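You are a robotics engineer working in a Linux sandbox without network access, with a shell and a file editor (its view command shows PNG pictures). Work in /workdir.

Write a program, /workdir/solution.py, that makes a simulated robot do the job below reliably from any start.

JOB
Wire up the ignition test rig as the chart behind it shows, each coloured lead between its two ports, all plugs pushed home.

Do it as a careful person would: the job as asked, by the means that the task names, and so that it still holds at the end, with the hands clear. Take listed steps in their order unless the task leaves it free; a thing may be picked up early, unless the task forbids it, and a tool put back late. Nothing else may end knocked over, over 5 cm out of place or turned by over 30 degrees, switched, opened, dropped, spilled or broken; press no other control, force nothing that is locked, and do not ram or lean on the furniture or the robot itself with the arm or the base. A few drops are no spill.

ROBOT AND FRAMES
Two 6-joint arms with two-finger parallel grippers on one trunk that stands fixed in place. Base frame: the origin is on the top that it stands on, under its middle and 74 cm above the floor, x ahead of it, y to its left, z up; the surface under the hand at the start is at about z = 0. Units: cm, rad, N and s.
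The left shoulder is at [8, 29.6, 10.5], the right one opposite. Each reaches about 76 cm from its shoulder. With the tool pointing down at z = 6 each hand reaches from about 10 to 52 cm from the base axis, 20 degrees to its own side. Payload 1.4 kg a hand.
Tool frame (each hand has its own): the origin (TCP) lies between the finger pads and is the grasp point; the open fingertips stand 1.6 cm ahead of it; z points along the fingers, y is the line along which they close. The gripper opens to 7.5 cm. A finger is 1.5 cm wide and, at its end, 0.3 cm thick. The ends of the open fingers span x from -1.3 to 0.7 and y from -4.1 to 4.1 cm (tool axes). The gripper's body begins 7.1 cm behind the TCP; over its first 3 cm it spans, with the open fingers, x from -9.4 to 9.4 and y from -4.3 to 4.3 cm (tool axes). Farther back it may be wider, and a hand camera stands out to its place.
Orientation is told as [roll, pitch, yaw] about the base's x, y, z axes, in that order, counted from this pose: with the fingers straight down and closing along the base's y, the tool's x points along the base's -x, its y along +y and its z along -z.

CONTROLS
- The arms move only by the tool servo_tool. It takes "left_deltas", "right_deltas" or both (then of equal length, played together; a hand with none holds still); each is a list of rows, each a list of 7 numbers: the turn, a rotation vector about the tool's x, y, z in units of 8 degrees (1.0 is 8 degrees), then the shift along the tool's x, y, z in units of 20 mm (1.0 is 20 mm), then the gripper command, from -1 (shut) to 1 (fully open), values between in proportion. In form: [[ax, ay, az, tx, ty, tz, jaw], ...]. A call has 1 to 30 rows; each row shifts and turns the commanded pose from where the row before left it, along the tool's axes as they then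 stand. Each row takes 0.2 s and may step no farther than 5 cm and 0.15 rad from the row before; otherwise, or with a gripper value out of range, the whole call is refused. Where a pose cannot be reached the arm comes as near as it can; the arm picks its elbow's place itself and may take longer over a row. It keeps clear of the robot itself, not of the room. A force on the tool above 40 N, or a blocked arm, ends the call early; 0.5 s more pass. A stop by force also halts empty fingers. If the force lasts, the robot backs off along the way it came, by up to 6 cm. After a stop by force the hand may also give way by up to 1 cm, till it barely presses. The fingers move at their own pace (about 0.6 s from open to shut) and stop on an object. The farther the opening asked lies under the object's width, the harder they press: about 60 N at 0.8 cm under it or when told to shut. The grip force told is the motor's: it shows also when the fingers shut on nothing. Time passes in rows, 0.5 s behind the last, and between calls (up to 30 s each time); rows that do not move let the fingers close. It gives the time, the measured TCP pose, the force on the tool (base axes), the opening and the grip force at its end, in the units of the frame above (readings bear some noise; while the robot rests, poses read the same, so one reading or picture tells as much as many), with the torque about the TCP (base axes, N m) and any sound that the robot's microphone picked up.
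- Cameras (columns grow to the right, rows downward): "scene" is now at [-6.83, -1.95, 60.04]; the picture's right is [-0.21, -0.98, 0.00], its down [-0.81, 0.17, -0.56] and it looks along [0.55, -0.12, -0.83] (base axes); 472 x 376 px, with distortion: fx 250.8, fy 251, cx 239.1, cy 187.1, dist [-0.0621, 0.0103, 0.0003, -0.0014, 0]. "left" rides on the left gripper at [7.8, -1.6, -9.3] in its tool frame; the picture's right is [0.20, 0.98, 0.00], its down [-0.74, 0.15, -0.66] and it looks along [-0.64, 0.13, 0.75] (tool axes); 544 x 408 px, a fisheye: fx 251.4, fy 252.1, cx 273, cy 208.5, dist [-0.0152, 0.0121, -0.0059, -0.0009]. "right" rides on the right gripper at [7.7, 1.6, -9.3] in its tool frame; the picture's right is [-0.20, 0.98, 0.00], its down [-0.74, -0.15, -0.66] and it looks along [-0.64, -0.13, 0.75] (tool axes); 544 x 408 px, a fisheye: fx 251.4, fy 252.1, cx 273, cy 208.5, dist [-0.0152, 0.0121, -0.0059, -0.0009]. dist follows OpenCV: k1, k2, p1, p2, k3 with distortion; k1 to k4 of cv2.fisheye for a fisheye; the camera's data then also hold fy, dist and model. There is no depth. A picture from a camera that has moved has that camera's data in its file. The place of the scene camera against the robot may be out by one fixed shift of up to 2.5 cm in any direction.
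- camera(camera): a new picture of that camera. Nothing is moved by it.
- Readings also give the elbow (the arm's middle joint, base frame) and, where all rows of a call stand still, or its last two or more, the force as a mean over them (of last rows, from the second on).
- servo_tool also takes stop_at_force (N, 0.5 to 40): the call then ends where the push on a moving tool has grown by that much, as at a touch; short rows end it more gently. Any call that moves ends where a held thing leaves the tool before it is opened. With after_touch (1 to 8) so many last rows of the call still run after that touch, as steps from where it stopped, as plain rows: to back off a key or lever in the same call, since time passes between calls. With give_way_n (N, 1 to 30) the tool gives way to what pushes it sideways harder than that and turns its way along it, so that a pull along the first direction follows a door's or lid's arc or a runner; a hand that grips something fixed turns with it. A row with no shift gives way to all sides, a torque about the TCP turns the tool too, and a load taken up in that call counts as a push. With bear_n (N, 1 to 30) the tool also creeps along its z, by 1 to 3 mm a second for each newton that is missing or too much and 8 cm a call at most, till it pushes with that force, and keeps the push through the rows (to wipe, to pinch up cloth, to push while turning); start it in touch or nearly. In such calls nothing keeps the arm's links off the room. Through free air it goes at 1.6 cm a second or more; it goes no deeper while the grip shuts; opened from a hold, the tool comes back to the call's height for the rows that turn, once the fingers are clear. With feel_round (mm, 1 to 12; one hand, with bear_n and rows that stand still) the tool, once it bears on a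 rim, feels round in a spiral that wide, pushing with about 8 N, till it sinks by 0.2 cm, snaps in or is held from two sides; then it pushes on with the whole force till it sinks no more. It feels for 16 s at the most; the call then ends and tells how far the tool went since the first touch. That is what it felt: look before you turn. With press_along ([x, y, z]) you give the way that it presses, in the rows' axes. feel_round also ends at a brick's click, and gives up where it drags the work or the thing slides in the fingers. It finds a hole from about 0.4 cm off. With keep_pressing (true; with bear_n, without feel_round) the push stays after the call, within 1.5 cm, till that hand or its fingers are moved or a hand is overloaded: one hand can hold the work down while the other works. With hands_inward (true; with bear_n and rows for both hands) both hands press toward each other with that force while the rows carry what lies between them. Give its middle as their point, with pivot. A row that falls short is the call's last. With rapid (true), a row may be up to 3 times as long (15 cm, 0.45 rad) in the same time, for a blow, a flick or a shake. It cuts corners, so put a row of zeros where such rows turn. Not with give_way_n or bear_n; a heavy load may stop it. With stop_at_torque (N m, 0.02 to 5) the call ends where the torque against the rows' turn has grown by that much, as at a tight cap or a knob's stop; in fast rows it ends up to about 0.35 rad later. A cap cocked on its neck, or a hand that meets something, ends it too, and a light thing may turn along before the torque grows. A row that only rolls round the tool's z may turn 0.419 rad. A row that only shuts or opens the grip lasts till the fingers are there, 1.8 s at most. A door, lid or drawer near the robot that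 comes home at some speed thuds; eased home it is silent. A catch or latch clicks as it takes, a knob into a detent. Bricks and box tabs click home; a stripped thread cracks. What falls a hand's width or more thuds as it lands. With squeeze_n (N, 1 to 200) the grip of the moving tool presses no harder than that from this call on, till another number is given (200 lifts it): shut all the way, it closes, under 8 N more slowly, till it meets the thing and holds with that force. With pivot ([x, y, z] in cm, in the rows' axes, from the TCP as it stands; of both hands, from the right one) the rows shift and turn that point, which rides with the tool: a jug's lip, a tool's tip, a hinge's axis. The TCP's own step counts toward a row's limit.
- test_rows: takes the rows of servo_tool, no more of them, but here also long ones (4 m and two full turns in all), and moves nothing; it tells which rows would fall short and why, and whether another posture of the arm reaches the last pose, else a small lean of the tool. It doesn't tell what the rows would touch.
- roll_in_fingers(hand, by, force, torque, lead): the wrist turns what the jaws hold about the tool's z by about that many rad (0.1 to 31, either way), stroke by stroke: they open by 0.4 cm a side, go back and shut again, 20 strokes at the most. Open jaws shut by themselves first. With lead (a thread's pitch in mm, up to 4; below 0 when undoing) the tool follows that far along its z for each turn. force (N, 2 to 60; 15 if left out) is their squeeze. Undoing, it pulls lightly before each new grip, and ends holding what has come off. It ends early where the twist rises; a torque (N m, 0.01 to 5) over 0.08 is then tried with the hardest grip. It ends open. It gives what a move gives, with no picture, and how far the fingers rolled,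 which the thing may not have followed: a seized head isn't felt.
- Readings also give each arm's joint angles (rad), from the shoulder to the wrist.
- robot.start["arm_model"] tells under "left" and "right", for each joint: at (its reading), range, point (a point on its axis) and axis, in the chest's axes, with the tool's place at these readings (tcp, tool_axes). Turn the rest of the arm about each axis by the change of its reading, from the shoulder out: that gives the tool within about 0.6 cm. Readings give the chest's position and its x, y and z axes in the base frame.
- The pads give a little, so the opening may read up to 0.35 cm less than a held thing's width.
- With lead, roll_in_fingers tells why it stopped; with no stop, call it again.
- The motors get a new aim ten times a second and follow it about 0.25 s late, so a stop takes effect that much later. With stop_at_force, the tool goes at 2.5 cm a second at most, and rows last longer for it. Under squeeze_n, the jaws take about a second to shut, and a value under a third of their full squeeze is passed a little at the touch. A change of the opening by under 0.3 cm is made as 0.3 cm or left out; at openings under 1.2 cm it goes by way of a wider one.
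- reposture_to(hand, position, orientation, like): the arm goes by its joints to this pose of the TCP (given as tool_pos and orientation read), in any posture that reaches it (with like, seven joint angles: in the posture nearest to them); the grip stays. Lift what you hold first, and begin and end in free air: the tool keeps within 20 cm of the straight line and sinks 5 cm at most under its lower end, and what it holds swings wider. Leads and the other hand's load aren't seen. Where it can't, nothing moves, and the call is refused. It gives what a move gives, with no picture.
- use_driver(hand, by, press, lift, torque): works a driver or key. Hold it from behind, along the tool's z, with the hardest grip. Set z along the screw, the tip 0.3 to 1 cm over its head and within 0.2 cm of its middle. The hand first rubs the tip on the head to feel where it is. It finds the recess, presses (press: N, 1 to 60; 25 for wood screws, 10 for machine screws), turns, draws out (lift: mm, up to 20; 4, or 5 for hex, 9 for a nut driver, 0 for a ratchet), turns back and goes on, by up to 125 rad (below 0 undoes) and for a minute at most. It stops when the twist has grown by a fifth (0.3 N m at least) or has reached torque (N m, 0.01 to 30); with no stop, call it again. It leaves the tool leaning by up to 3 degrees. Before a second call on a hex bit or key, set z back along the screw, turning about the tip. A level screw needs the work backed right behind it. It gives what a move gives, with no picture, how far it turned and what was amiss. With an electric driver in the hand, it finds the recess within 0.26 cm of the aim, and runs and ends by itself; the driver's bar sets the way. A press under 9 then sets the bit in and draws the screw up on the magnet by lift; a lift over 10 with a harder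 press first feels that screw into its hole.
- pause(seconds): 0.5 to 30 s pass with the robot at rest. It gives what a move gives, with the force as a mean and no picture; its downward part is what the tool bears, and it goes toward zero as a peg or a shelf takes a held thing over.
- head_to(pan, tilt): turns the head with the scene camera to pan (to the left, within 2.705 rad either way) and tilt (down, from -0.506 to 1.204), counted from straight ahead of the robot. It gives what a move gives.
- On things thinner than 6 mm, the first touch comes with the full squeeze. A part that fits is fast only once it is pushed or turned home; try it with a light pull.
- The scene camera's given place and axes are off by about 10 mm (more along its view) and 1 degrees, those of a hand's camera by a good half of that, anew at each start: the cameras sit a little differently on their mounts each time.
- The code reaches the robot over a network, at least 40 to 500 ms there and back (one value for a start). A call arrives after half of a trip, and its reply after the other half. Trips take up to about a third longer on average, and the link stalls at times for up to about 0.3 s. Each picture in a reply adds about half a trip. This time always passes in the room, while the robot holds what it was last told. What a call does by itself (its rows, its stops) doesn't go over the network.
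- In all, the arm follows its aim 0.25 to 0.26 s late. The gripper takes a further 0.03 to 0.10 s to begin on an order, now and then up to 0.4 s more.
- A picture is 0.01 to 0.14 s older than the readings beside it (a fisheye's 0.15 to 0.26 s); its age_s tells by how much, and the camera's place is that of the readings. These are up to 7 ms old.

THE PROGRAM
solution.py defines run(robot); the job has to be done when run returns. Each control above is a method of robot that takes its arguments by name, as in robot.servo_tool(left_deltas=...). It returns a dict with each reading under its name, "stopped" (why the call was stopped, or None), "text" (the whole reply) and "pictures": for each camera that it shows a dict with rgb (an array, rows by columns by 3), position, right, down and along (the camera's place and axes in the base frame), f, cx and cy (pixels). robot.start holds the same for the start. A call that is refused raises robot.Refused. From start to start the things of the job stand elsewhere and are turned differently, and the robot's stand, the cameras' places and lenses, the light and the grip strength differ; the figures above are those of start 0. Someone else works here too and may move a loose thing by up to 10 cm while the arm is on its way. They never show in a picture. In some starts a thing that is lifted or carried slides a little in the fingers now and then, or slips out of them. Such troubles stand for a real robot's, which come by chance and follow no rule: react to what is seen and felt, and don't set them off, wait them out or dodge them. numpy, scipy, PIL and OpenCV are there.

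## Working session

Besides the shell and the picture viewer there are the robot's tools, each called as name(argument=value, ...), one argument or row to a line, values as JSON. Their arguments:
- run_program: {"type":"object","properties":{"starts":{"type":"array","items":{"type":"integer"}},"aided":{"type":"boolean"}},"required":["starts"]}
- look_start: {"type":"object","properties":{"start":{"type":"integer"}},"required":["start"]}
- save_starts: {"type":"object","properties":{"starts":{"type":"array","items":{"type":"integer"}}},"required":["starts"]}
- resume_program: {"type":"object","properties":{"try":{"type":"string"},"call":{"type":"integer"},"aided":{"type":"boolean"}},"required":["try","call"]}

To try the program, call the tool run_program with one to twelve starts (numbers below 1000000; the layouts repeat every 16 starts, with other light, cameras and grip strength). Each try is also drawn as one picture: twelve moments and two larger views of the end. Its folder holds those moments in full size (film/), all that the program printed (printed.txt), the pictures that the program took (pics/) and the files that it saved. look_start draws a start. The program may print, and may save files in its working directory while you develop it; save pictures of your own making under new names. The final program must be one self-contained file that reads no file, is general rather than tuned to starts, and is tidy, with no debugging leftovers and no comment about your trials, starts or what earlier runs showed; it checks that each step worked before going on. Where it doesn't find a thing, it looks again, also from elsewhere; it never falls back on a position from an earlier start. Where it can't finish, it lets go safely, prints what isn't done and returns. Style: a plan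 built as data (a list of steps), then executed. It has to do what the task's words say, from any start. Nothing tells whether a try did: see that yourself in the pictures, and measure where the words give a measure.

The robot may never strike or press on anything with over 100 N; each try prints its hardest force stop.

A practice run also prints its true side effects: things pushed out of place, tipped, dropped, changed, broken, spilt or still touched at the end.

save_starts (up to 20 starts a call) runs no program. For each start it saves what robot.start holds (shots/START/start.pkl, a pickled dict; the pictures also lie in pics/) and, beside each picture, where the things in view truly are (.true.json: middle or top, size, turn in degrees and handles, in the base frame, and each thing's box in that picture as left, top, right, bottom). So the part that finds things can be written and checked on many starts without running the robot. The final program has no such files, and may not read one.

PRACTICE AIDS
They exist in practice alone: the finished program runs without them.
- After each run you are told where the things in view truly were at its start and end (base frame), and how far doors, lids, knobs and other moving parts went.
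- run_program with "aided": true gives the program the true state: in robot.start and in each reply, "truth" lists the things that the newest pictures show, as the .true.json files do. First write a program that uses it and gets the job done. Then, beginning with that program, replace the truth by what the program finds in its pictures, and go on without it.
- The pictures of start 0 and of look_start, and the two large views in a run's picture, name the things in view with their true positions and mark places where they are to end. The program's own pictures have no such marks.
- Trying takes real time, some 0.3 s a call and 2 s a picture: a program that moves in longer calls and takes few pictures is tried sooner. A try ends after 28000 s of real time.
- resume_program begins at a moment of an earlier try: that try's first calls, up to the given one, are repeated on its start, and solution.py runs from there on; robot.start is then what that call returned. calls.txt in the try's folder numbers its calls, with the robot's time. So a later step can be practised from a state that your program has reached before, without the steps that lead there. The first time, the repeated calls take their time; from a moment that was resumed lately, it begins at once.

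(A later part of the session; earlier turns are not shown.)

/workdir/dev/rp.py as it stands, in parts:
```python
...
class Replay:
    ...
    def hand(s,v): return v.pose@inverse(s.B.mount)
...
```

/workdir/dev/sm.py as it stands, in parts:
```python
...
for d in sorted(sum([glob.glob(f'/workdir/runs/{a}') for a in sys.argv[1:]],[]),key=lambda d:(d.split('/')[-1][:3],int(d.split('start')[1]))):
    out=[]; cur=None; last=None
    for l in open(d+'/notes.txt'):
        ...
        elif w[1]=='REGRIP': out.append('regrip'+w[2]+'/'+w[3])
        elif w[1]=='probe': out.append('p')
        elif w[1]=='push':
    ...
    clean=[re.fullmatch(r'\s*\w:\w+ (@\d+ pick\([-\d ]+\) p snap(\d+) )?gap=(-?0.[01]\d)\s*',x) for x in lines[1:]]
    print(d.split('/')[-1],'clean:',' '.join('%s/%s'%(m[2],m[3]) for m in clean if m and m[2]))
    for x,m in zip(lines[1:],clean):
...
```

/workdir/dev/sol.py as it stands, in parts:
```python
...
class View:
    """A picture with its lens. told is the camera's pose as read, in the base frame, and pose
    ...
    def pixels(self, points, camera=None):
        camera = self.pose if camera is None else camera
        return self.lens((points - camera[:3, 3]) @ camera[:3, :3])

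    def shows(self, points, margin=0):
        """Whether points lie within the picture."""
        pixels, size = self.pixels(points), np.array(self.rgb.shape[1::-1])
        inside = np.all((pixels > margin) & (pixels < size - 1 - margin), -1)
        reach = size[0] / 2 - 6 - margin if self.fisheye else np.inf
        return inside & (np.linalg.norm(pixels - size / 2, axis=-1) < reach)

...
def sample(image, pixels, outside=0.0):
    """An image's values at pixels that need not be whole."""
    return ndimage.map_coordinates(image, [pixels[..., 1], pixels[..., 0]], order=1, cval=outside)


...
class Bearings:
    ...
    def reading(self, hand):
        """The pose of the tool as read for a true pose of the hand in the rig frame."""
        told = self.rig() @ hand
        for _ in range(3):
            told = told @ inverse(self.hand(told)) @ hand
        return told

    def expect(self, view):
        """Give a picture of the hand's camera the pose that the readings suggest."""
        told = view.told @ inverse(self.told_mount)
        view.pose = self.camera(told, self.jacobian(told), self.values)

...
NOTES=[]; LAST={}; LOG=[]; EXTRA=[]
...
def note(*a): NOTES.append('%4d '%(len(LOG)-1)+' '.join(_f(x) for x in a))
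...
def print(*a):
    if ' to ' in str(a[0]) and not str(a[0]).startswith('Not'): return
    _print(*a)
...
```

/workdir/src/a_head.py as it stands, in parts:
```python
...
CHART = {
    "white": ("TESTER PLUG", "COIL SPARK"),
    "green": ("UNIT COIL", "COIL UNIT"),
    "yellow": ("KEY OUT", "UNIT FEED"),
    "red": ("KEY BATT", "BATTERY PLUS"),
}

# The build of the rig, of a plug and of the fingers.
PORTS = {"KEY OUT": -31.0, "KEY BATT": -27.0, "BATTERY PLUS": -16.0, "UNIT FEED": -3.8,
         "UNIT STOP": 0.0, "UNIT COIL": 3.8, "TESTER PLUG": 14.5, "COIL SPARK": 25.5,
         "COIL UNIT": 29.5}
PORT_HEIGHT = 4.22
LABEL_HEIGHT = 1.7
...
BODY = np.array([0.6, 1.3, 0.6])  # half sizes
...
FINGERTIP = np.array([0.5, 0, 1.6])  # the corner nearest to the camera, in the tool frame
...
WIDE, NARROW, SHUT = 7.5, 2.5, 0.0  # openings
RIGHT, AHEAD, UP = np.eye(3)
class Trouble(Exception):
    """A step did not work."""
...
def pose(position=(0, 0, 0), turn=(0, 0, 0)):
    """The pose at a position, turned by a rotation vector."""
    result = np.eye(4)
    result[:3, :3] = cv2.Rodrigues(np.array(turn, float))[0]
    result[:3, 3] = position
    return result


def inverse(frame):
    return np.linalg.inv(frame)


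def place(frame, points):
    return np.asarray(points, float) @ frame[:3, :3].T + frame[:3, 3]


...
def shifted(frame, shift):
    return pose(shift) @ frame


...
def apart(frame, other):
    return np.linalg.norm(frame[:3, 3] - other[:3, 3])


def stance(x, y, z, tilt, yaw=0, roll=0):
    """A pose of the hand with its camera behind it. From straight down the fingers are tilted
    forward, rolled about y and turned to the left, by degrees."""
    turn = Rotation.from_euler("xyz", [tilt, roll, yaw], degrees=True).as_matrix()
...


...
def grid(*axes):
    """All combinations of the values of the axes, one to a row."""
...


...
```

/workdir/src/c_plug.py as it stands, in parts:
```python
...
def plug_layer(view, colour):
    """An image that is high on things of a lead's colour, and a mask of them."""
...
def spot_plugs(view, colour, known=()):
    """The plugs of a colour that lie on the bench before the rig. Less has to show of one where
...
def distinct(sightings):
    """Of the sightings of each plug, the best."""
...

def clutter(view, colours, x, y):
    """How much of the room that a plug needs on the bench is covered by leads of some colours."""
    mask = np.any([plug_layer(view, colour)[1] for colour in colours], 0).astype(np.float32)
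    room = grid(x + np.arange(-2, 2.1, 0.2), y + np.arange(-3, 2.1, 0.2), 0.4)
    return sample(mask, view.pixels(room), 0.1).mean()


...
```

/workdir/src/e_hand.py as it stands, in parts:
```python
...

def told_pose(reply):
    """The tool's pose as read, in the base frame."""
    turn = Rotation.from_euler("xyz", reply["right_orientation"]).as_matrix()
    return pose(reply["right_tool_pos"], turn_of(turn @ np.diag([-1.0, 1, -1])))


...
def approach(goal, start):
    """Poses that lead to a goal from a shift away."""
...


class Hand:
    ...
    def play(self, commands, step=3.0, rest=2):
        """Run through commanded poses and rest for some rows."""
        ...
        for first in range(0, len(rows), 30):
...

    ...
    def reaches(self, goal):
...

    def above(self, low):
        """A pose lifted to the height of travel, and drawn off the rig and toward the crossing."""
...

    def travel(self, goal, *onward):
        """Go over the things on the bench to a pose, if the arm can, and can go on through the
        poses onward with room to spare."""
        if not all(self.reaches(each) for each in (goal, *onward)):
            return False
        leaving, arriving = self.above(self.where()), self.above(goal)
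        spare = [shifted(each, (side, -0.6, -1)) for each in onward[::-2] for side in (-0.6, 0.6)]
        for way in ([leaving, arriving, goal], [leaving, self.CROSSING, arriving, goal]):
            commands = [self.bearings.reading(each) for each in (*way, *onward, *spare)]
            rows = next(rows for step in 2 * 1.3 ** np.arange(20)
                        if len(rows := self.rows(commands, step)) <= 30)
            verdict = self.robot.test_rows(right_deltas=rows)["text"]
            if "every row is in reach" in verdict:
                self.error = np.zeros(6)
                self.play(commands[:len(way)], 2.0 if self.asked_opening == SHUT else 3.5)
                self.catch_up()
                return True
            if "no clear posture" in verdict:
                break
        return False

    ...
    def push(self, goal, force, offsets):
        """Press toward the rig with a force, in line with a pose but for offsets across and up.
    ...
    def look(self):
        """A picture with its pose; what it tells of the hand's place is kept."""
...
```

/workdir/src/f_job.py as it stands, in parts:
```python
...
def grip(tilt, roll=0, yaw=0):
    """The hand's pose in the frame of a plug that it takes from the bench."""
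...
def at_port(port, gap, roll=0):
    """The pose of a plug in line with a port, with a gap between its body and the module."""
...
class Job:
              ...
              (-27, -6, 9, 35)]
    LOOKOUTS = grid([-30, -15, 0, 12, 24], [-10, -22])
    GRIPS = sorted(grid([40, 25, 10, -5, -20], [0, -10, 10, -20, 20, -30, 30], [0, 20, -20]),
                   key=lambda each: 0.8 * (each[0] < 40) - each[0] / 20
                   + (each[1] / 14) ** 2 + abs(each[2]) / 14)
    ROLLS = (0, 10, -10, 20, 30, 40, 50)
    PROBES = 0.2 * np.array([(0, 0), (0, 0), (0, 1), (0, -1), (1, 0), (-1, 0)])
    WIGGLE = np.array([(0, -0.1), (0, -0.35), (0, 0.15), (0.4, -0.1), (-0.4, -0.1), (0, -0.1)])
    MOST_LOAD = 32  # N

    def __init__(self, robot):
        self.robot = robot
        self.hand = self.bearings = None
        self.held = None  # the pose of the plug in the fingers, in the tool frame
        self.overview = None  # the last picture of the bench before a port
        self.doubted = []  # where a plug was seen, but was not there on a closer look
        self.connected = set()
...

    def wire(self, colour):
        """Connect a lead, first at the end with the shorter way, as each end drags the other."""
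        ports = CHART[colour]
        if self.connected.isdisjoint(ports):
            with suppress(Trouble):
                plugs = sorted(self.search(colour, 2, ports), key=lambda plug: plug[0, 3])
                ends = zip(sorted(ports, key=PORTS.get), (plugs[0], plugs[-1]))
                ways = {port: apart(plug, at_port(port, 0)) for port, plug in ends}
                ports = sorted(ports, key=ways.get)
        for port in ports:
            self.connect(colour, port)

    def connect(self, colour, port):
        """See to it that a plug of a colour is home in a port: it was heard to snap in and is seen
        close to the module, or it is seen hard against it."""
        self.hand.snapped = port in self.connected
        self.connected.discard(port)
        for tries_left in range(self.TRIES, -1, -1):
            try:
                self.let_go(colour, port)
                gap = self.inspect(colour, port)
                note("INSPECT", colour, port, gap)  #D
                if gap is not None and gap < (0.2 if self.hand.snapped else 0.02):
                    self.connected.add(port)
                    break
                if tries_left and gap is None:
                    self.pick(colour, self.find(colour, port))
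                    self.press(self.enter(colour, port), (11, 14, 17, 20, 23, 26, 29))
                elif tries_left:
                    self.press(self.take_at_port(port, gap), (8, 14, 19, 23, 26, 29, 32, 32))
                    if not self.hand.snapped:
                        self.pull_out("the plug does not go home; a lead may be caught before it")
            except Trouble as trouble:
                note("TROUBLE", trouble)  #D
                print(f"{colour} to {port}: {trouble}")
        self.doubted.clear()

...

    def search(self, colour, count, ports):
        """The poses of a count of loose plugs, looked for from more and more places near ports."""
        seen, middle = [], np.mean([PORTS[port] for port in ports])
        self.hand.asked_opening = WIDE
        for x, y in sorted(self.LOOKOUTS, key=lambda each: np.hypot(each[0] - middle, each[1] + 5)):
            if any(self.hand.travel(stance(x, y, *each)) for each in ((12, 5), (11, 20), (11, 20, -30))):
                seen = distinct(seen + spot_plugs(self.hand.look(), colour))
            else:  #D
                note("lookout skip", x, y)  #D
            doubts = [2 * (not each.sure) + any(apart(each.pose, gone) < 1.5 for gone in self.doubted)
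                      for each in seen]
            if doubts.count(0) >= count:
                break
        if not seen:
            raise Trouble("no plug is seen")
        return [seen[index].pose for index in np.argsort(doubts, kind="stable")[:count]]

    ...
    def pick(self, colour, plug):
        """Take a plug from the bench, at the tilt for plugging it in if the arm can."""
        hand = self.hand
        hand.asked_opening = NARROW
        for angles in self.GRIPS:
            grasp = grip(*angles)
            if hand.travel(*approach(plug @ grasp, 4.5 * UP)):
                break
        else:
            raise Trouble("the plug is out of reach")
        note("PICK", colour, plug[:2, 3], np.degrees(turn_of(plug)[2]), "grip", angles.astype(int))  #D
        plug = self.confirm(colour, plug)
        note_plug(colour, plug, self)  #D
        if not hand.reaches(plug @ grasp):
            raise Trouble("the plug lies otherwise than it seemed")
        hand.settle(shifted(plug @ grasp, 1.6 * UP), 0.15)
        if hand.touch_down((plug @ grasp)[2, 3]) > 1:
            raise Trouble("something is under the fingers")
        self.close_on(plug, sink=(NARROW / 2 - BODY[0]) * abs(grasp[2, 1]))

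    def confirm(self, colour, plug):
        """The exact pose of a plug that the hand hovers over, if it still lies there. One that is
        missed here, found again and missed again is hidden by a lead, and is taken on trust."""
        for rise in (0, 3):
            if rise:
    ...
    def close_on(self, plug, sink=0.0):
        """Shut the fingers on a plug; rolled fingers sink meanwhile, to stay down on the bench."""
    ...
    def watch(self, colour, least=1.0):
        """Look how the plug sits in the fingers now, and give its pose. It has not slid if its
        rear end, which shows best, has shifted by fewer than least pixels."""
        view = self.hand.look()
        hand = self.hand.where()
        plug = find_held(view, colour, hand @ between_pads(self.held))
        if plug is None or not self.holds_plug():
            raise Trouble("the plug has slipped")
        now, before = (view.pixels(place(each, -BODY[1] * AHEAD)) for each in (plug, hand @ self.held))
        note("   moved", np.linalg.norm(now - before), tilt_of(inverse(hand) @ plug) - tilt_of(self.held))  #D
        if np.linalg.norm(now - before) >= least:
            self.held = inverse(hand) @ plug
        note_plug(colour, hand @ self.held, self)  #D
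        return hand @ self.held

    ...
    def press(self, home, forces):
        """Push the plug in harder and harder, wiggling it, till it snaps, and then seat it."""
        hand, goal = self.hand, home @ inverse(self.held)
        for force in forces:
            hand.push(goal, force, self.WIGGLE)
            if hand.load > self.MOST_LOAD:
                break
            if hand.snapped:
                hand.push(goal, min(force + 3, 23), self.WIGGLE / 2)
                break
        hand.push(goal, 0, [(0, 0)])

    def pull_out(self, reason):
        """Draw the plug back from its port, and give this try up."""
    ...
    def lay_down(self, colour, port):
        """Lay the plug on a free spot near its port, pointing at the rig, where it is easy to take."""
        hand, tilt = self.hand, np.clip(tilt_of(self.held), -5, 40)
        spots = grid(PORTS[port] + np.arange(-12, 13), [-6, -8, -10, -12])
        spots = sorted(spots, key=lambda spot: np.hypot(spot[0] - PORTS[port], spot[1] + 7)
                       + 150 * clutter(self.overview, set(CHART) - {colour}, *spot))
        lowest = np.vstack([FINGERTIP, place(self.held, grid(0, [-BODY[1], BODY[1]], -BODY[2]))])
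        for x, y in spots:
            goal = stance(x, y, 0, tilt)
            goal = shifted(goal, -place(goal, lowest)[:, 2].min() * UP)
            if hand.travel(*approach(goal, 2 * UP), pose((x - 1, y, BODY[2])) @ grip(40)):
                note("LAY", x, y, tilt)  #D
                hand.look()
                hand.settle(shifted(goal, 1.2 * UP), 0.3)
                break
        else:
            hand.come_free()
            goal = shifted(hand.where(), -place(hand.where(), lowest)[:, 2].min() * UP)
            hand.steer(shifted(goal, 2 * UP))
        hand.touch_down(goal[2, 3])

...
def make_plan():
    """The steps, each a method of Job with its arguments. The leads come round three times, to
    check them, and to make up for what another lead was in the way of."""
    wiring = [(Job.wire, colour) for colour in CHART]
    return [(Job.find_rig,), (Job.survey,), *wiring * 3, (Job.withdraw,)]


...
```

```bash
cd /workdir/src; cp -r /workdir/src /tmp/src_019; python3 - <<'E'
def sub(f,a,b):
    s=open(f).read(); assert s.count(a)==1,(f,a,s.count(a)); open(f,'w').write(s.replace(a,b))
sub('a_head.py','''    "white": ("TESTER PLUG", "COIL SPARK"),
    "green": ("UNIT COIL", "COIL UNIT"),
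    "yellow": ("KEY OUT", "UNIT FEED"),
    "red": ("KEY BATT", "BATTERY PLUS"),
}
''','''    "red": ("KEY BATT", "BATTERY PLUS"),
    "yellow": ("KEY OUT", "UNIT FEED"),
    "green": ("UNIT COIL", "COIL UNIT"),
    "white": ("COIL SPARK", "TESTER PLUG"),
}
PAIRS = [("white", "green"), ("red", "yellow")]  # an inner lead, and the one that runs around it
NEIGHBOUR = dict(PAIRS + [pair[::-1] for pair in PAIRS])
''')
sub('c_plug.py','''def clutter(view, colours, x, y):
    """How much of the room that a plug needs on the bench is covered by leads of some colours."""
    mask = np.any([plug_layer(view, colour)[1] for colour in colours], 0).astype(np.float32)
    room = grid(x + np.arange(-2, 2.1, 0.2), y + np.arange(-3, 2.1, 0.2), 0.4)
    return sample(mask, view.pixels(room), 0.1).mean()
''','''def covered(view, colour, points):
    """Whether a lead is seen at each of some points."""
    return sample(plug_layer(view, colour)[1].astype(np.float32), view.pixels(points)) > 0.5


def clutter(view, colours, spots):
    """For spots on the bench, how much of the room that a plug needs is taken by some leads."""
    room = grid(np.arange(-2, 2.1, 0.2), np.arange(-3, 2.1, 0.2), 0.4) + spots[:, None]
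    taken = sum(covered(view, colour, room) for colour in colours)
    return np.mean(taken + 0.1 * ~view.shows(room), 1)


def pieces_at(mask, other):
    """How many pieces of a mask, longer than a plug, touch another mask. A cell is a millimetre."""
    labels = ndimage.label(mask)[0]
    touching = labels[ndimage.binary_dilation(other, iterations=3)]
    return sum(label in touching and np.hypot(*labels[box].shape) > 40
               for label, box in enumerate(ndimage.find_objects(labels), 1))


def hinders(view, outer, inner):
    """Whether a lead lies on another, which then shows in more pieces, or else before its ports."""
    left, right = sorted(PORTS[port] for port in CHART[inner])
    x, y = np.arange(left - 20, right + 25, 0.1), np.arange(-30, -3, 0.1)
    points = grid(x, y, 0.4).reshape(len(x), len(y), 3)
    around, within = (covered(view, colour, points) for colour in (outer, inner))
    cuts = pieces_at(within, around) - pieces_at(around, within)
    before = around[(x > left - 1) & (x < right + 1)][:, y > -10]
    note("   hinders", outer, inner, cuts, before.sum())  #D
    return cuts > 0 if cuts else before.sum() > 100


def carries(view, plug, colour):
    """Whether a lead of a colour hangs across the plug in the fingers."""
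    return all(covered(view, colour, place(plug, grid(side * np.arange(0.7, 1.8, 0.1), 0.5,
                                                      np.arange(-0.6, 1.7, 0.1)))).mean() > 0.03
               for side in (-1, 1))
''')
sub('e_hand.py','''    def travel(self, goal, *onward):
''','''    def verdict(self, commands):
        """What the robot tells of a way through commanded poses, without moving."""
        rows = next(rows for step in 2 * 1.3 ** np.arange(20)
                    if len(rows := self.rows(commands, step)) <= 30)
        return self.robot.test_rows(right_deltas=rows)["text"]

    def slide(self, goal):
        """Go straight to a pose nearby, if the arm can, and can rise from there."""
        commands = [self.bearings.reading(each) for each in (goal, self.above(goal))]
        if not self.reaches(goal) or IN_REACH not in self.verdict(commands):
            return False
        self.play(commands[:1], 1.0, 0)
        return True

    def travel(self, goal, *onward):
''')
sub('e_hand.py','''            rows = next(rows for step in 2 * 1.3 ** np.arange(20)
                        if len(rows := self.rows(commands, step)) <= 30)
            verdict = self.robot.test_rows(right_deltas=rows)["text"]
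            if "every row is in reach" in verdict:
''','''            verdict = self.verdict(commands)
            if IN_REACH in verdict:
''')
sub('e_hand.py','''def told_pose(reply):
''','''IN_REACH = "every row is in reach"


def told_pose(reply):
''')
sub('f_job.py','''    def wire(self, colour):
        """Connect a lead, first at the end with the shorter way, as each end drags the other."""
        ports = CHART[colour]
        if self.connected.isdisjoint(ports):
            with suppress(Trouble):
                plugs = sorted(self.search(colour, 2, ports), key=lambda plug: plug[0, 3])
                ends = zip(sorted(ports, key=PORTS.get), (plugs[0], plugs[-1]))
                ways = {port: apart(plug, at_port(port, 0)) for port, plug in ends}
                ports = sorted(ports, key=ways.get)
        for port in ports:
            self.connect(colour, port)
''','''    def wire(self, inner, outer):
        """Connect a pair of leads. The inner one comes first unless the outer hinders it, as the
        outer, once connected, hangs over the bench where the inner one's plugs lie."""
        order = [inner, outer]
        if self.connected.isdisjoint(CHART[inner] + CHART[outer]):
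            with suppress(Trouble):
                view = self.look_from(np.mean([PORTS[port] for port in CHART[outer]]), -21)
                if view and hinders(view, outer, inner):
                    order.reverse()
        note("ORDER", *order)  #D
        for colour in order:
            for port in CHART[inner] if colour == inner else self.shorter_way_first(outer):
                self.connect(colour, port)

    def shorter_way_first(self, colour):
        """A lead's ports in the order that drags it about least."""
        ports = sorted(CHART[colour], key=PORTS.get)
        if self.connected.isdisjoint(ports):
            with suppress(Trouble):
                plugs = sorted(self.search(colour, 2, ports), key=lambda plug: plug[0, 3])
                if apart(plugs[-1], at_port(ports[1], 0)) < apart(plugs[0], at_port(ports[0], 0)):
                    ports.reverse()
        return ports
''')
sub('f_job.py','''        seen, middle = [], np.mean([PORTS[port] for port in ports])
        self.hand.asked_opening = WIDE
        for x, y in sorted(self.LOOKOUTS, key=lambda each: np.hypot(each[0] - middle, each[1] + 5)):
            if any(self.hand.travel(stance(x, y, *each)) for each in ((12, 5), (11, 20), (11, 20, -30))):
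                seen = distinct(seen + spot_plugs(self.hand.look(), colour))
''','''        seen, middle = [], np.mean([PORTS[port] for port in ports])
        for x, y in sorted(self.LOOKOUTS, key=lambda each: np.hypot(each[0] - middle, each[1] + 5)):
            if view := self.look_from(x, y):
                seen = distinct(seen + spot_plugs(view, colour))
''')
sub('f_job.py','''    def search(self, colour, count, ports):
''','''    def look_from(self, x, y):
        """A picture from above a place on the bench, or None if the arm cannot get there."""
        self.hand.asked_opening = WIDE
        if any(self.hand.travel(stance(x, y, *each)) for each in ((12, 5), (11, 20), (11, 20, -30))):
            return self.hand.look()
        return None

    def search(self, colour, count, ports):
''')
sub('f_job.py','''        """Take a plug from the bench, at the tilt for plugging it in if the arm can."""
''','''        """Take a plug from the bench, at the tilt for plugging it in if the arm can, and draw it
        back from under any lead that hangs over its pin."""
''')
sub('f_job.py','''        self.close_on(plug, sink=(NARROW / 2 - BODY[0]) * abs(grasp[2, 1]))
''','''        self.close_on(plug, sink=(NARROW / 2 - BODY[0]) * abs(grasp[2, 1]))
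        for drawn in (pose((0, -3, 1.2)), pose((0, -2, 2), (-0.45, 0, 0))):
            if hand.slide(plug @ drawn @ inverse(self.held)):
                note("DRAWN", drawn[1, 3])  #D
                break
''')
sub('f_job.py','''            raise Trouble("the plug has slipped")
''','''            raise Trouble("the plug has slipped")
        if carries(view, plug, NEIGHBOUR[colour]):
            self.pull_out("another lead is caught on the plug")
''')
sub('f_job.py','''self.pull_out("the plug does not go home; a lead may be caught before it")''','''self.pull_out("the plug does not go home")''')
sub('f_job.py','''        for force in forces:
            hand.push(goal, force, self.WIGGLE)
            if hand.load > self.MOST_LOAD:
                break
            if hand.snapped:
                hand.push(goal, min(force + 3, 23), self.WIGGLE / 2)
                break
''','''        with suppress(Trouble):
            for force in forces:
                hand.push(goal, force, self.WIGGLE)
                if hand.load > self.MOST_LOAD:
                    break
                if hand.snapped:
                    hand.push(goal, min(force + 3, 23), self.WIGGLE / 2)
                    break
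''')
sub('f_job.py','MOST_LOAD = 32','MOST_LOAD = 30')
sub('f_job.py','''        spots = grid(PORTS[port] + np.arange(-12, 13), [-6, -8, -10, -12])
        spots = sorted(spots, key=lambda spot: np.hypot(spot[0] - PORTS[port], spot[1] + 7)
                       + 150 * clutter(self.overview, set(CHART) - {colour}, *spot))
        lowest = np.vstack([FINGERTIP, place(self.held, grid(0, [-BODY[1], BODY[1]], -BODY[2]))])
        for x, y in spots:
            goal = stance(x, y, 0, tilt)
            goal = shifted(goal, -place(goal, lowest)[:, 2].min() * UP)
            if hand.travel(*approach(goal, 2 * UP), pose((x - 1, y, BODY[2])) @ grip(40)):
''','''        spots = grid(PORTS[port] + np.arange(-12, 13), [-7, -8.5, -10, -12], 0)
        costs = (np.linalg.norm(spots - (PORTS[port], -7.5, 0), axis=1)
                 + 150 * clutter(self.overview, set(CHART) - {colour}, spots))
        lowest = np.vstack([FINGERTIP, place(self.held, grid(0, [-BODY[1], BODY[1]], -BODY[2]))])
        for x, y, _ in spots[np.argsort(costs)]:
            goal = stance(x, y, 0, tilt)
            goal = shifted(goal, -place(goal, lowest)[:, 2].min() * UP)
            if hand.travel(*approach(goal, 2 * UP), pose((x - 1, y + 1, BODY[2])) @ grip(40)):
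''')
sub('f_job.py','''    wiring = [(Job.wire, colour) for colour in CHART]
''','''    wiring = [(Job.wire, inner, outer) for inner, outer in PAIRS]
''')
E
cd ../dev; cat > x1.py <<'E'
_plan=make_plan
def make_plan(): return _plan()[:4]+_plan()[-1:]
E
sed -i "s/elif w\[1\]=='probe'/elif w[1]=='ORDER' and w[2] in ('green','yellow'): pre.append(w[2]+'-first')\n        elif w[1]=='probe'/; s/out=\[\]; cur=None/out=[]; pre=[]; cur=None/; s/print(d.split('\/')\[-1\],'clean:'/print(d.split('\/')[-1],*pre,'clean:'/" sm.py
./mk.sh dev /workdir/dev/x1.py; cat > cr2.py <<'E'
from rp import *
import glob,time
for k in range(16):
    d=sorted(glob.glob(f'/workdir/runs/01[89]_start{k}'))[-1]; R=Replay(d.split('/')[-1])
    s='%2d'%k
    for inner,outer,mid in (('white','green',16.6),('red','yellow',-17.4)):
        first=min(int(l.split()[0]) for l in R.notes if ' PICK '+inner in l or ' PICK '+outer in l)
        best=None
        for i in range(first):
            if R.L[i][0]=='camera':
                v=View(R.L[i][2]['pictures']['right']); R.B.expect(v); h=R.hand(v)
                c=np.hypot(h[0,3]-mid,h[1,3]+18)+10*(h[2,3]<10)
                if best is None or c<best[0]: best=(c,i,h[:3,3])
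        v=R.view(best[1]); t=time.time(); r=hinders(v,outer,inner); s+='  %s %s'%(r,NOTES[-1][15:])
    t=time.time(); clutter(v,['red','white'],grid(np.arange(-12,13),[-7,-8,-9,-10],0))
    print(s,'%.2f'%(time.time()-t))
E
python3 cr2.py
```

```text
 0  False  green white 0 0  False  yellow red 0 0 0.02
 1  False  green white 0 0  True  yellow red 1 0 0.02
 2  True  green white 1 0  False  yellow red 0 0 0.02
 3  False  green white 0 0  False  yellow red 0 0 0.02
 4  False  green white 0 0  True  yellow red 0 455 0.02
 5  False  green white -1 0  True  yellow red 1 848 0.01
 6  False  green white 0 0  False  yellow red 0 0 0.01
 7  False  green white -1 0  True  yellow red 1 0 0.01
 8  False  green white 0 0  False  yellow red 0 0 0.01
 9  False  green white -1 815  False  yellow red 0 0 0.01
10  False  green white 0 0  False  yellow red -1 0 0.01
11  False  green white 0 0  False  yellow red 0 0 0.01
12  False  green white 0 0  False  yellow red -1 0 0.01
13  False  green white -1 0  False  yellow red -2 0 0.01
14  False  green white 0 0  False  yellow red 0 0 0.01
15  False  green white 0 0  False  yellow red 0 0 0.01
```

run_program(
  starts=[0,1,2,4,5,6,8,9,10,12,13,15],
  aided=true,
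)

```text
start 0: the program ran to its end; ended at 672 s after 417 calls; force stops 0; side effects: none; picture: runs/020_start0/film.png
truly, at the start (base frame, cm): red lead middle [15.0, -10.8, 0.4]; red plug middle [15.6, -1.2, 0.6], turned -58.0 degrees; red plug middle [24.1, -12.9, 0.7], turned -45.0 degrees; yellow lead middle [16.1, -11.9, 0.4]; yellow plug middle [12.3, 4.7, 0.6], turned -45.0 degrees; yellow plug middle [32.7, -15.4, 0.6], turned -46.0 degrees; green lead middle [35.4, -41.3, 0.2]; green plug middle [32.3, -24.5, 0.6], turned -47.0 degrees; green plug middle [51.9, -45.8, 0.6], turned -47.0 degrees; white lead middle [48.7, -40.1, 0.3]; white plug middle [45.3, -30.7, 0.6], turned -33.0 degrees; white plug middle [58.7, -39.5, 0.6], turned -33.0 degrees
truly, at the end (base frame, cm): red lead middle [20.6, -5.8, 2.8]; red plug middle [21.5, 3.1, 4.2], turned -45.0 degrees; red plug middle [29.3, -4.7, 4.2], turned -44.0 degrees; yellow lead middle [22.2, -9.5, 2.6]; yellow plug middle [18.7, 5.9, 4.2], turned -45.0 degrees; yellow plug middle [37.9, -13.3, 4.2], turned -45.0 degrees; green lead middle [45.5, -34.6, 1.9]; green plug middle [43.3, -18.7, 4.2], turned -45.0 degrees; green plug middle [61.4, -36.8, 4.2], turned -45.0 degrees; white lead middle [49.8, -35.1, 3.3]; white plug middle [50.8, -26.2, 4.2], turned -46.0 degrees; white plug middle [58.6, -34.0, 4.2], turned -44.0 degrees
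All leads are connected.
calls 418 pics 82 clock 671.6 real 1054 troubles 0

start 1: the program ran to its end; ended at 784 s after 407 calls; force stops 0; side effects: none; picture: runs/020_start1/film.png
truly, at the start (base frame, cm): red lead middle [21.8, -18.5, 0.3]; red plug middle [24.7, -9.0, 0.6], turned -71.0 degrees; red plug middle [30.2, -23.9, 0.6], turned -70.0 degrees; yellow lead middle [15.8, -9.4, 0.3]; yellow plug middle [12.1, 6.6, 0.6], turned -47.0 degrees; yellow plug middle [32.2, -11.5, 0.6], turned -37.0 degrees; green lead middle [45.3, -43.6, 0.2]; green plug middle [38.4, -27.9, 0.6], turned -34.0 degrees; green plug middle [62.5, -44.1, 0.6], turned -34.0 degrees; white lead middle [44.0, -40.9, 0.3]; white plug middle [43.9, -30.9, 0.6], turned -53.0 degrees
truly, at the end (base frame, cm): red lead middle [20.4, -5.7, 3.3]; red plug middle [21.5, 3.1, 4.2], turned -46.0 degrees; red plug middle [29.2, -4.7, 4.2], turned -45.0 degrees; yellow lead middle [21.8, -10.3, 1.8]; yellow plug middle [18.7, 5.9, 4.2], turned -45.0 degrees; yellow plug middle [37.9, -13.3, 4.2], turned -45.0 degrees; green lead middle [45.6, -34.7, 1.8]; green plug middle [43.3, -18.7, 4.2], turned -45.0 degrees; green plug middle [61.4, -36.9, 4.2], turned -45.0 degrees; white lead middle [49.8, -35.1, 3.4]; white plug middle [50.8, -26.2, 4.2], turned -45.0 degrees; white plug middle [58.6, -34.0, 4.2], turned -44.0 degrees
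All leads are connected.
calls 408 pics 82 clock 783.7 real 1134 troubles 0

start 2: the program ran to its end; ended at 790 s after 575 calls; force stops 0; side effects: none; picture: runs/020_start2/film.png
truly, at the start (base frame, cm): red lead middle [18.3, -11.2, 0.3]; red plug middle [14.6, -1.9, 0.6], turned -32.0 degrees; red plug middle [28.3, -10.3, 0.6], turned -32.0 degrees; yellow lead middle [13.5, -17.6, 0.2]; yellow plug middle [9.7, -0.9, 0.6], turned -45.0 degrees; yellow plug middle [30.1, -21.5, 0.6], turned -45.0 degrees; green lead middle [43.2, -45.1, 0.2]; green plug middle [38.5, -28.6, 0.6], turned -42.0 degrees; white lead middle [44.4, -33.1, 0.8]; white plug middle [42.9, -23.1, 0.6], turned -46.0 degrees; white plug middle [54.0, -34.6, 0.6], turned -46.0 degrees
truly, at the end (base frame, cm): red lead middle [20.5, -5.7, 3.2]; red plug middle [21.5, 3.1, 4.2], turned -45.0 degrees; red plug middle [29.3, -4.7, 4.2], turned -44.0 degrees; yellow lead middle [21.7, -10.3, 1.8]; yellow plug middle [18.7, 5.9, 4.2], turned -45.0 degrees; yellow plug middle [37.9, -13.3, 4.2], turned -45.0 degrees; green lead middle [45.5, -34.6, 1.9]; green plug middle [43.3, -18.7, 4.2], turned -45.0 degrees; green plug middle [61.4, -36.8, 4.2], turned -45.0 degrees; white lead middle [50.0, -35.3, 4.3]; white plug middle [50.8, -26.2, 4.2], turned -45.0 degrees; white plug middle [58.6, -34.0, 4.2], turned -44.0 degrees
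All leads are connected.
calls 576 pics 90 clock 790.3 real 1202 troubles 2

start 4: the program ran to its end; ended at 879 s after 564 calls; force stops 0; side effects: none; picture: runs/020_start4/film.png
truly, at the start (base frame, cm): red lead middle [24.0, -20.0, 0.3]; red plug middle [23.9, -10.2, 0.6], turned -51.0 degrees; red plug middle [33.9, -22.7, 0.6], turned -51.0 degrees; yellow lead middle [16.4, -20.9, 0.3]; yellow plug middle [19.2, -4.0, 0.6], turned -67.0 degrees; yellow plug middle [30.4, -30.8, 0.6], turned -67.0 degrees; green lead middle [30.3, -42.8, 0.2]; green plug middle [27.1, -26.0, 0.6], turned -47.0 degrees; green plug middle [46.8, -47.3, 0.6], turned -47.0 degrees; white lead middle [43.6, -35.9, 0.3]; white plug middle [43.0, -26.0, 0.6], turned -50.0 degrees; white plug middle [53.3, -38.2, 0.6], turned -50.0 degrees
truly, at the end (base frame, cm): red lead middle [20.0, -5.4, 3.3]; red plug middle [21.5, 3.1, 4.2], turned -46.0 degrees; red plug middle [29.3, -4.7, 4.2], turned -45.0 degrees; yellow lead middle [21.7, -10.2, 1.8]; yellow plug middle [18.7, 5.9, 4.2], turned -45.0 degrees; yellow plug middle [37.9, -13.3, 4.2], turned -45.0 degrees; green lead middle [45.5, -34.5, 1.8]; green plug middle [43.3, -18.7, 4.2], turned -45.0 degrees; green plug middle [61.4, -36.8, 4.2], turned -45.0 degrees; white lead middle [49.8, -35.1, 3.3]; white plug middle [50.8, -26.2, 4.2], turned -45.0 degrees; white plug middle [58.6, -34.0, 4.2], turned -44.0 degrees
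All leads are connected.
calls 565 pics 104 clock 878.7 real 1328 troubles 1

start 5: the program ran to its end; ended at 885 s after 562 calls; force stops 0; side effects: none; picture: runs/020_start5/film.png
truly, at the start (base frame, cm): red lead middle [10.3, -9.5, 0.3]; red plug middle [10.2, 0.2, 0.6], turned -55.0 degrees; red plug middle [20.1, -12.1, 0.6], turned -53.0 degrees; yellow lead middle [14.9, -17.7, 0.3]; yellow plug middle [21.2, -2.1, 0.6], turned -79.0 degrees; yellow plug middle [27.3, -30.2, 0.6], turned -84.0 degrees; green lead middle [40.4, -39.1, 0.2]; green plug middle [32.4, -23.3, 0.6], turned -33.0 degrees; green plug middle [56.8, -39.0, 0.6], turned -33.0 degrees; white lead middle [40.1, -33.0, 0.3]; white plug middle [40.4, -23.0, 0.6], turned -55.0 degrees; white plug middle [49.5, -36.2, 0.6], turned -55.0 degrees
truly, at the end (base frame, cm): red lead middle [16.9, -2.2, 3.4]; red plug middle [17.9, 6.7, 4.2], turned -46.0 degrees; red plug middle [25.7, -1.1, 4.2], turned -45.0 degrees; yellow lead middle [18.1, -6.4, 1.8]; yellow plug middle [15.1, 9.5, 4.2], turned -45.0 degrees; yellow plug middle [34.4, -9.8, 4.2], turned -45.0 degrees; green lead middle [42.7, -31.6, 1.8]; green plug middle [39.7, -15.1, 4.2], turned -45.0 degrees; green plug middle [57.9, -33.3, 4.2], turned -45.0 degrees; white lead middle [46.3, -31.6, 3.4]; white plug middle [47.3, -22.7, 4.2], turned -45.0 degrees; white plug middle [55.1, -30.5, 4.2], turned -44.0 degrees
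All leads are connected.
calls 563 pics 100 clock 884.5 real 1334 troubles 2

start 6: the program ran to its end; ended at 698 s after 428 calls; force stops 0; side effects: none; picture: runs/020_start6/film.png
truly, at the start (base frame, cm): red lead middle [20.7, -16.6, 0.3]; red plug middle [15.4, -8.1, 0.6], turned -21.0 degrees; red plug middle [30.3, -14.0, 0.6], turned -21.0 degrees; yellow lead middle [18.8, -16.5, 0.2]; yellow plug middle [12.1, -0.8, 0.6], turned -35.0 degrees; yellow plug middle [35.9, -17.4, 0.6], turned -35.0 degrees; green lead middle [41.2, -42.9, 0.2]; green plug middle [37.0, -26.3, 0.6], turned -44.0 degrees; white lead middle [44.7, -41.8, 0.3]; white plug middle [41.1, -32.5, 0.6], turned -32.0 degrees; white plug middle [54.7, -40.9, 0.6], turned -32.0 degrees
truly, at the end (base frame, cm): red lead middle [20.4, -5.7, 3.2]; red plug middle [21.5, 3.1, 4.2], turned -46.0 degrees; red plug middle [29.3, -4.7, 4.2], turned -45.0 degrees; yellow lead middle [21.7, -10.3, 1.8]; yellow plug middle [18.7, 5.9, 4.2], turned -45.0 degrees; yellow plug middle [37.9, -13.3, 4.2], turned -45.0 degrees; green lead middle [45.4, -34.6, 1.9]; green plug middle [43.3, -18.7, 4.2], turned -45.0 degrees; green plug middle [61.4, -36.8, 4.2], turned -45.0 degrees; white lead middle [49.8, -35.1, 3.4]; white plug middle [50.8, -26.2, 4.2], turned -45.0 degrees; white plug middle [58.6, -34.0, 4.2], turned -44.0 degrees
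All leads are connected.
calls 429 pics 78 clock 697.7 real 1034 troubles 0

start 8: the program ran to its end; ended at 794 s after 513 calls; force stops 0; side effects: none; picture: runs/020_start8/film.png
truly, at the start (base frame, cm): red lead middle [21.3, -27.7, 0.3]; red plug middle [16.0, -19.3, 0.6], turned -21.0 degrees; red plug middle [30.9, -25.1, 0.6], turned -21.0 degrees; yellow lead middle [15.3, -10.6, 0.2]; yellow plug middle [11.4, 6.1, 0.6], turned -45.0 degrees; yellow plug middle [32.0, -14.3, 0.6], turned -45.0 degrees; green lead middle [42.8, -40.6, 0.2]; green plug middle [37.2, -24.5, 0.6], turned -39.0 degrees; green plug middle [59.8, -42.7, 0.6], turned -39.0 degrees; white lead middle [42.8, -38.5, 0.3]; white plug middle [38.3, -29.7, 0.6], turned -26.0 degrees; white plug middle [52.6, -36.8, 0.6], turned -26.0 degrees
truly, at the end (base frame, cm): red lead middle [20.4, -5.7, 3.3]; red plug middle [21.5, 3.1, 4.2], turned -46.0 degrees; red plug middle [29.3, -4.7, 4.2], turned -45.0 degrees; yellow lead middle [21.7, -10.3, 1.8]; yellow plug middle [18.7, 5.9, 4.2], turned -45.0 degrees; yellow plug middle [37.9, -13.3, 4.2], turned -45.0 degrees; green lead middle [45.5, -34.6, 1.8]; green plug middle [43.3, -18.7, 4.2], turned -45.0 degrees; green plug middle [61.4, -36.9, 4.2], turned -45.0 degrees; white lead middle [49.8, -35.1, 3.4]; white plug middle [50.8, -26.2, 4.2], turned -45.0 degrees; white plug middle [58.6, -34.0, 4.2], turned -44.0 degrees
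All leads are connected.
calls 514 pics 93 clock 793.4 real 1185 troubles 2

start 9: the program ran to its end; ended at 1169 s after 946 calls; force stops 0; side effects: none; picture: runs/020_start9/film.png
truly, at the start (base frame, cm): red lead middle [13.9, -13.1, 0.3]; red plug middle [13.1, -3.2, 0.6], turned -49.0 degrees; red plug middle [23.7, -15.2, 0.6], turned -48.0 degrees; yellow lead middle [14.8, -17.4, 0.2]; yellow plug middle [9.0, -1.3, 0.6], turned -38.0 degrees; yellow plug middle [31.8, -19.2, 0.6], turned -38.0 degrees; green lead middle [38.0, -40.4, 0.2]; green plug middle [26.1, -27.5, 0.6], turned -8.0 degrees; green plug middle [53.6, -34.2, 0.6], turned -12.0 degrees; white lead middle [42.6, -42.0, 0.4]; white plug middle [41.5, -31.4, 0.6], turned -42.0 degrees; white plug middle [52.2, -44.7, 0.6], turned -51.0 degrees
truly, at the end (base frame, cm): red lead middle [20.5, -5.9, 3.7]; red plug middle [21.5, 3.1, 4.2], turned -45.0 degrees; red plug middle [29.3, -4.7, 4.2], turned -44.0 degrees; yellow lead middle [18.7, -14.5, 1.2]; yellow plug middle [9.3, -1.6, 0.6], turned -32.0 degrees; yellow plug middle [37.9, -13.3, 4.2], turned -45.0 degrees; green lead middle [45.5, -34.7, 1.9]; green plug middle [43.3, -18.7, 4.3], turned -45.0 degrees; green plug middle [61.4, -36.9, 4.2], turned -45.0 degrees; white lead middle [52.3, -36.0, 4.2]; white plug middle [50.8, -26.2, 4.2], turned -46.0 degrees; white plug middle [58.6, -34.1, 4.2], turned -44.0 degrees
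Not connected: yellow to KEY OUT
calls 947 pics 119 clock 1169.0 real 1762 troubles 8

start 10: the program ran to its end; ended at 584 s after 407 calls; force stops 0; side effects: none; picture: runs/020_start10/film.png
truly, at the start (base frame, cm): red lead middle [18.2, -23.0, 0.4]; red plug middle [20.0, -13.1, 0.7], turned -63.0 degrees; red plug middle [27.2, -27.6, 0.6], turned -65.0 degrees; yellow lead middle [17.7, -14.1, 0.2]; yellow plug middle [16.1, 2.9, 0.6], turned -53.0 degrees; yellow plug middle [33.7, -20.1, 0.6], turned -52.0 degrees; green lead middle [43.3, -38.9, 0.2]; green plug middle [38.2, -22.6, 0.6], turned -40.0 degrees; green plug middle [60.3, -41.4, 0.6], turned -40.0 degrees; white lead middle [42.2, -36.3, 0.3]; white plug middle [39.6, -26.7, 0.6], turned -38.0 degrees; white plug middle [52.1, -36.6, 0.6], turned -38.0 degrees
truly, at the end (base frame, cm): red lead middle [20.4, -5.7, 3.3]; red plug middle [21.5, 3.1, 4.2], turned -46.0 degrees; red plug middle [29.3, -4.7, 4.2], turned -45.0 degrees; yellow lead middle [21.7, -10.3, 1.9]; yellow plug middle [18.7, 5.9, 4.2], turned -45.0 degrees; yellow plug middle [37.9, -13.3, 4.2], turned -45.0 degrees; green lead middle [45.5, -34.6, 1.8]; green plug middle [43.3, -18.7, 4.2], turned -45.0 degrees; green plug middle [61.4, -36.9, 4.2], turned -45.0 degrees; white lead middle [49.8, -35.1, 3.4]; white plug middle [50.8, -26.2, 4.2], turned -45.0 degrees; white plug middle [58.6, -34.0, 4.2], turned -44.0 degrees
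All leads are connected.
calls 408 pics 79 clock 584.4 real 933 troubles 0

start 12: the program ran to its end; ended at 674 s after 528 calls; force stops 0; side effects: none; picture: runs/020_start12/film.png
truly, at the start (base frame, cm): red lead middle [18.2, -20.5, 0.4]; red plug middle [23.1, -11.8, 0.6], turned -83.0 degrees; red plug middle [25.0, -27.5, 0.6], turned -81.0 degrees; yellow lead middle [18.9, -18.4, 0.2]; yellow plug middle [12.1, -2.3, 0.6], turned -31.0 degrees; yellow plug middle [35.9, -18.7, 0.6], turned -35.0 degrees; green lead middle [37.3, -41.6, 0.2]; green plug middle [35.3, -24.6, 0.6], turned -51.0 degrees; green plug middle [53.5, -47.2, 0.6], turned -51.0 degrees; white lead middle [41.8, -39.9, 0.3]; white plug middle [38.0, -30.7, 0.6], turned -31.0 degrees; white plug middle [51.7, -38.9, 0.6], turned -31.0 degrees
truly, at the end (base frame, cm): red lead middle [20.4, -5.7, 3.3]; red plug middle [21.5, 3.1, 4.2], turned -46.0 degrees; red plug middle [29.3, -4.7, 4.2], turned -44.0 degrees; yellow lead middle [21.7, -10.3, 1.8]; yellow plug middle [18.7, 5.9, 4.2], turned -44.0 degrees; yellow plug middle [37.9, -13.3, 4.2], turned -45.0 degrees; green lead middle [45.4, -34.8, 2.2]; green plug middle [43.3, -18.7, 4.2], turned -45.0 degrees; green plug middle [61.4, -36.8, 4.2], turned -45.0 degrees; white lead middle [47.3, -36.2, 1.8]; white plug middle [39.2, -29.0, 0.6], turned 2.0 degrees; white plug middle [58.6, -34.0, 4.2], turned -45.0 degrees
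Not connected: white to TESTER PLUG
calls 529 pics 123 clock 673.7 real 1031 troubles 4

start 13: the program ran to its end; ended at 689 s after 470 calls; force stops 0; side effects: none; picture: runs/020_start13/film.png
truly, at the start (base frame, cm): red lead middle [19.2, -21.5, 0.3]; red plug middle [17.7, -11.6, 0.6], turned -45.0 degrees; red plug middle [29.4, -23.4, 0.6], turned -51.0 degrees; yellow lead middle [18.7, -13.3, 0.2]; yellow plug middle [14.4, 3.3, 0.6], turned -43.0 degrees; yellow plug middle [35.5, -16.6, 0.6], turned -44.0 degrees; green lead middle [45.2, -41.8, 0.2]; green plug middle [42.4, -25.0, 0.6], turned -49.0 degrees; white lead middle [39.0, -32.4, 0.4]; white plug middle [38.2, -22.6, 0.6], turned -50.0 degrees; white plug middle [48.8, -34.5, 0.6], turned -49.0 degrees
truly, at the end (base frame, cm): red lead middle [20.4, -5.7, 3.3]; red plug middle [21.5, 3.1, 4.2], turned -46.0 degrees; red plug middle [29.3, -4.7, 4.2], turned -45.0 degrees; yellow lead middle [21.7, -10.3, 1.8]; yellow plug middle [18.7, 5.9, 4.2], turned -45.0 degrees; yellow plug middle [37.9, -13.3, 4.2], turned -45.0 degrees; green lead middle [45.5, -34.6, 1.9]; green plug middle [43.3, -18.7, 4.2], turned -45.0 degrees; green plug middle [61.4, -36.9, 4.2], turned -45.0 degrees; white lead middle [49.8, -35.1, 3.3]; white plug middle [50.8, -26.2, 4.2], turned -45.0 degrees; white plug middle [58.6, -34.0, 4.2], turned -44.0 degrees
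All leads are connected.
calls 471 pics 88 clock 689.2 real 1072 troubles 3

start 15: the program ran to its end; ended at 700 s after 467 calls; force stops 0; side effects: none; picture: runs/020_start15/film.png
truly, at the start (base frame, cm): red lead middle [16.9, -14.3, 0.3]; red plug middle [13.0, -5.0, 0.6], turned -31.0 degrees; red plug middle [26.8, -13.3, 0.6], turned -30.0 degrees; yellow lead middle [15.2, -13.7, 0.2]; yellow plug middle [11.1, 3.0, 0.6], turned -43.0 degrees; yellow plug middle [32.1, -17.0, 0.6], turned -44.0 degrees; green lead middle [41.5, -44.4, 0.2]; green plug middle [37.7, -27.8, 0.6], turned -45.0 degrees; green plug middle [58.1, -48.3, 0.6], turned -45.0 degrees; white lead middle [42.3, -40.5, 0.3]; white plug middle [41.0, -30.6, 0.6], turned -46.0 degrees; white plug middle [52.1, -42.1, 0.6], turned -46.0 degrees
truly, at the end (base frame, cm): red lead middle [20.4, -5.7, 3.3]; red plug middle [21.5, 3.1, 4.2], turned -46.0 degrees; red plug middle [29.3, -4.7, 4.2], turned -45.0 degrees; yellow lead middle [21.7, -10.3, 1.8]; yellow plug middle [18.7, 5.9, 4.2], turned -45.0 degrees; yellow plug middle [37.9, -13.3, 4.2], turned -45.0 degrees; green lead middle [45.5, -34.6, 1.9]; green plug middle [43.3, -18.7, 4.2], turned -45.0 degrees; green plug middle [61.4, -36.8, 4.2], turned -45.0 degrees; white lead middle [49.8, -35.1, 3.3]; white plug middle [50.8, -26.2, 4.2], turned -45.0 degrees; white plug middle [58.6, -34.0, 4.2], turned -44.0 degrees
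All leads are connected.
calls 468 pics 84 clock 699.8 real 1060 troubles 1
```

```bash
cd /workdir/dev; python3 sm.py '020_*' | cut -c1-600; for k in 0 1 2 4 5 6 8 9 10 12 13 15; do echo -n "$k: "; grep -h hinders ../runs/020_start$k/notes.txt | awk '{printf "%s %s/%s  ",$3,$5,$6}'; echo; done
```

```text
020_start0 clean: 11/-0.03 11/0.00 17/0.01 11/-0.08 20/-0.04 14/-0.01 20/-0.06
   y:OUT @377 pick(-35 -4 18 grip 40 10 0) p snap20 gap=-0.05
020_start1 yellow-first clean: 11/-0.03 14/-0.02 20/0.00 17/-0.06 14/0.03 14/-0.05 20/0.06
   g:UNIT @131 pick(35 -5 8 grip 40 -10 -20) roll-10 p snap14 gap=-0.08 
020_start2 clean: 14/-0.06 14/-0.00 17/-0.06 14/-0.15 20/0.03 23/-0.03
   r:BATT @244 pick(-28 -9 13 grip 40 10 0) p snap17 gap=-0.01 
   y:OUT @443 pick(-32 -12 11 grip -5 0 -20) !453:the plug has to be taken anew lay(-30.00,-10.00) @487 pick(-29 -10 0 grip 40 20 0) p !499:the plug has slid in the fingers lay(-30.00,-10.00) @535 pick(-29 -9 0 grip 40 10 0) p snap17 gap=-0.07
020_start4 yellow-first clean: 14/-0.04 14/-0.01 23/-0.03 14/-0.08 14/-0.04 17/0.00
   g:UNIT @208 pick(26 -18 -11) p lay(30.50,-7.00) @269 pick(30 -6 -3) p snap14 gap=-0.10 
   y:FEED @397 pick(6 -10 -58) !408:the plug has to be taken anew lay(-3.80,-7.00) @425 pick(-3 -6 2) p snap17 gap=-0.05 
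020_start5 yellow-first clean: 11/-0.05 14/-0.02 14/-0.07 17/0.00 17/-0.02
   y:OUT @266 pick(-18 -5 -32) roll40 p snap17 gap=-0.04 
   y:FEED @334 pick(2 -22 -70 grip 40 0 -20) !345:the plug has slipped lay(-3.80,-7.00) @364 pick(-3 -4 -0) p snap23 gap=-0.04 
   r:BATT @432 pick(-28 -11 -10 grip 25 10 0) !442:the plug has to be taken anew lay(-26.00,-7.00) @466 pick(-26 -6 -17 grip 40 0 20) p snap23 gap=0.01 
020_start6 clean: 11/-0.04 14/-0.01 20/-0.01 14/-0.11 17/0.02 20/-0.08
   r:BATT @225 pick(-23 -13 24 grip 40 0 20) p snap14 gap=-0.03 
   y:OUT @388 pick(-30 -10 8 grip 40 10 20) p snap11 gap=-0.04
020_start8 clean: 11/-0.04 11/-0.00 14/-0.13 20/-0.01 17/-0.06
   r:BATT @271 pick(-14 -20 24 grip 40 20 20) !279:the plug has to be taken anew lay(-27.00,-7.00) @298 pick(-26 -6 0) p snap14 gap=-0.02 
   r:PLUS @345 pick(-8 -12 -64) !357:the plug has to be taken anew lay(-16.00,-7.00) @374 pick(-11 -5 -8) p snap17 gap=-0.01 
   y:OUT @473 pick(-35 -6 24 grip 40 10 0) p snap14 gap=-0.21
020_start9 clean: 14/-0.05 14/0.01 23/-0.04 20/-0.01 17/-0.03
   g:UNIT @159 pick(22 -4 33) !173:another lead is caught on the plug lay(30.50,-7.00) @206 pick(28 -4 -6) !220:another lead is caught on the plug lay(31.50,-7.00) @253 pick(28 -4 -3 grip 40 10 0) !268:the plug has to be taken anew lay(31.50,-8.50) @301 pick(35 -10 -5) p snap14 gap=-0.11 
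   r:BATT @419 pick(-28 -11 -5 grip 40 10 0) p !431:the plug has slid in the fingers lay(-26.00,-7.00) @448 pick(-26 -5 -1) p snap14 gap=-0.00 
   y:OUT @647 pick(-32 -13 15 grip -20 0 -20) !658:something is under the fingers !777:the plug is out of reach @844 pick(-32 -13 15 grip -20 0 -20) !855:something is under the fingers @926 pick(-32 -13 14 grip -20 0 -20) !937:something is under the fingers
020_start10 clean: 11/-0.07 11/-0.01 17/-0.02 11/-0.02 20/-0.04
   g:UNIT @138 pick(31 -5 3 grip 40 -10 0) p snap11 gap=-0.10 
   r:BATT @231 pick(-16 -13 -18 grip 40 0 -20) p snap14 gap=-0.03 
   y:OUT @325 pick(-30 -5 -10 grip 40 0 20) p snap17 gap=-0.03 
020_start12 clean: 14/-0.03 17/-0.00 11/-0.08 17/-0.01 17/0.04 17/-0.02
   w:PLUG !137:no plug is seen !170:no plug is seen !203:no plug is seen !236:no plug is seen 
   y:OUT @486 pick(-29 -11 7 grip 40 10 0) p snap17 gap=-0.07
020_start13 clean: 11/-0.06 23/-0.03 14/-0.10 17/-0.01 20/-0.05 17/-0.04
   w:PLUG @86 pick(7 -8 26) !92:something is under the fingers @102 pick(7 -7 31) !109:something is under the fingers @119 pick(7 -7 32) !126:something is under the fingers @136 pick(7 -7 31) p snap11 gap=0.01 
   r:BATT @294 pick(-19 -14 -0 grip 40 0 -20) p snap17 gap=-0.02 
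020_start15 clean: 14/-0.06 14/-0.01 17/-0.05 11/-0.13 17/-0.03 14/-0.02 17/-0.08
   y:OUT @387 pick(-34 -8 16 grip 40 20 0) p !400:the plug has slid in the fingers lay(-30.00,-8.50) @426 pick(-29 -7 0) p snap14 gap=-0.06
0: green 0/0  yellow 0/0  
1: green 0/0  yellow 1/0  
2: green 0/0  yellow 0/0  
4: green 0/0  yellow 1/36  
5: green -2/0  yellow 1/933  
6: green 0/0  yellow 0/0  
8: green 0/0  yellow 0/0  
9: green -1/904  yellow 0/0  
10: green 0/0  yellow -1/0  
12: green 0/0  yellow -1/0  
13: green -1/0  yellow 0/0  
15: green 0/0  yellow 0/0  
```

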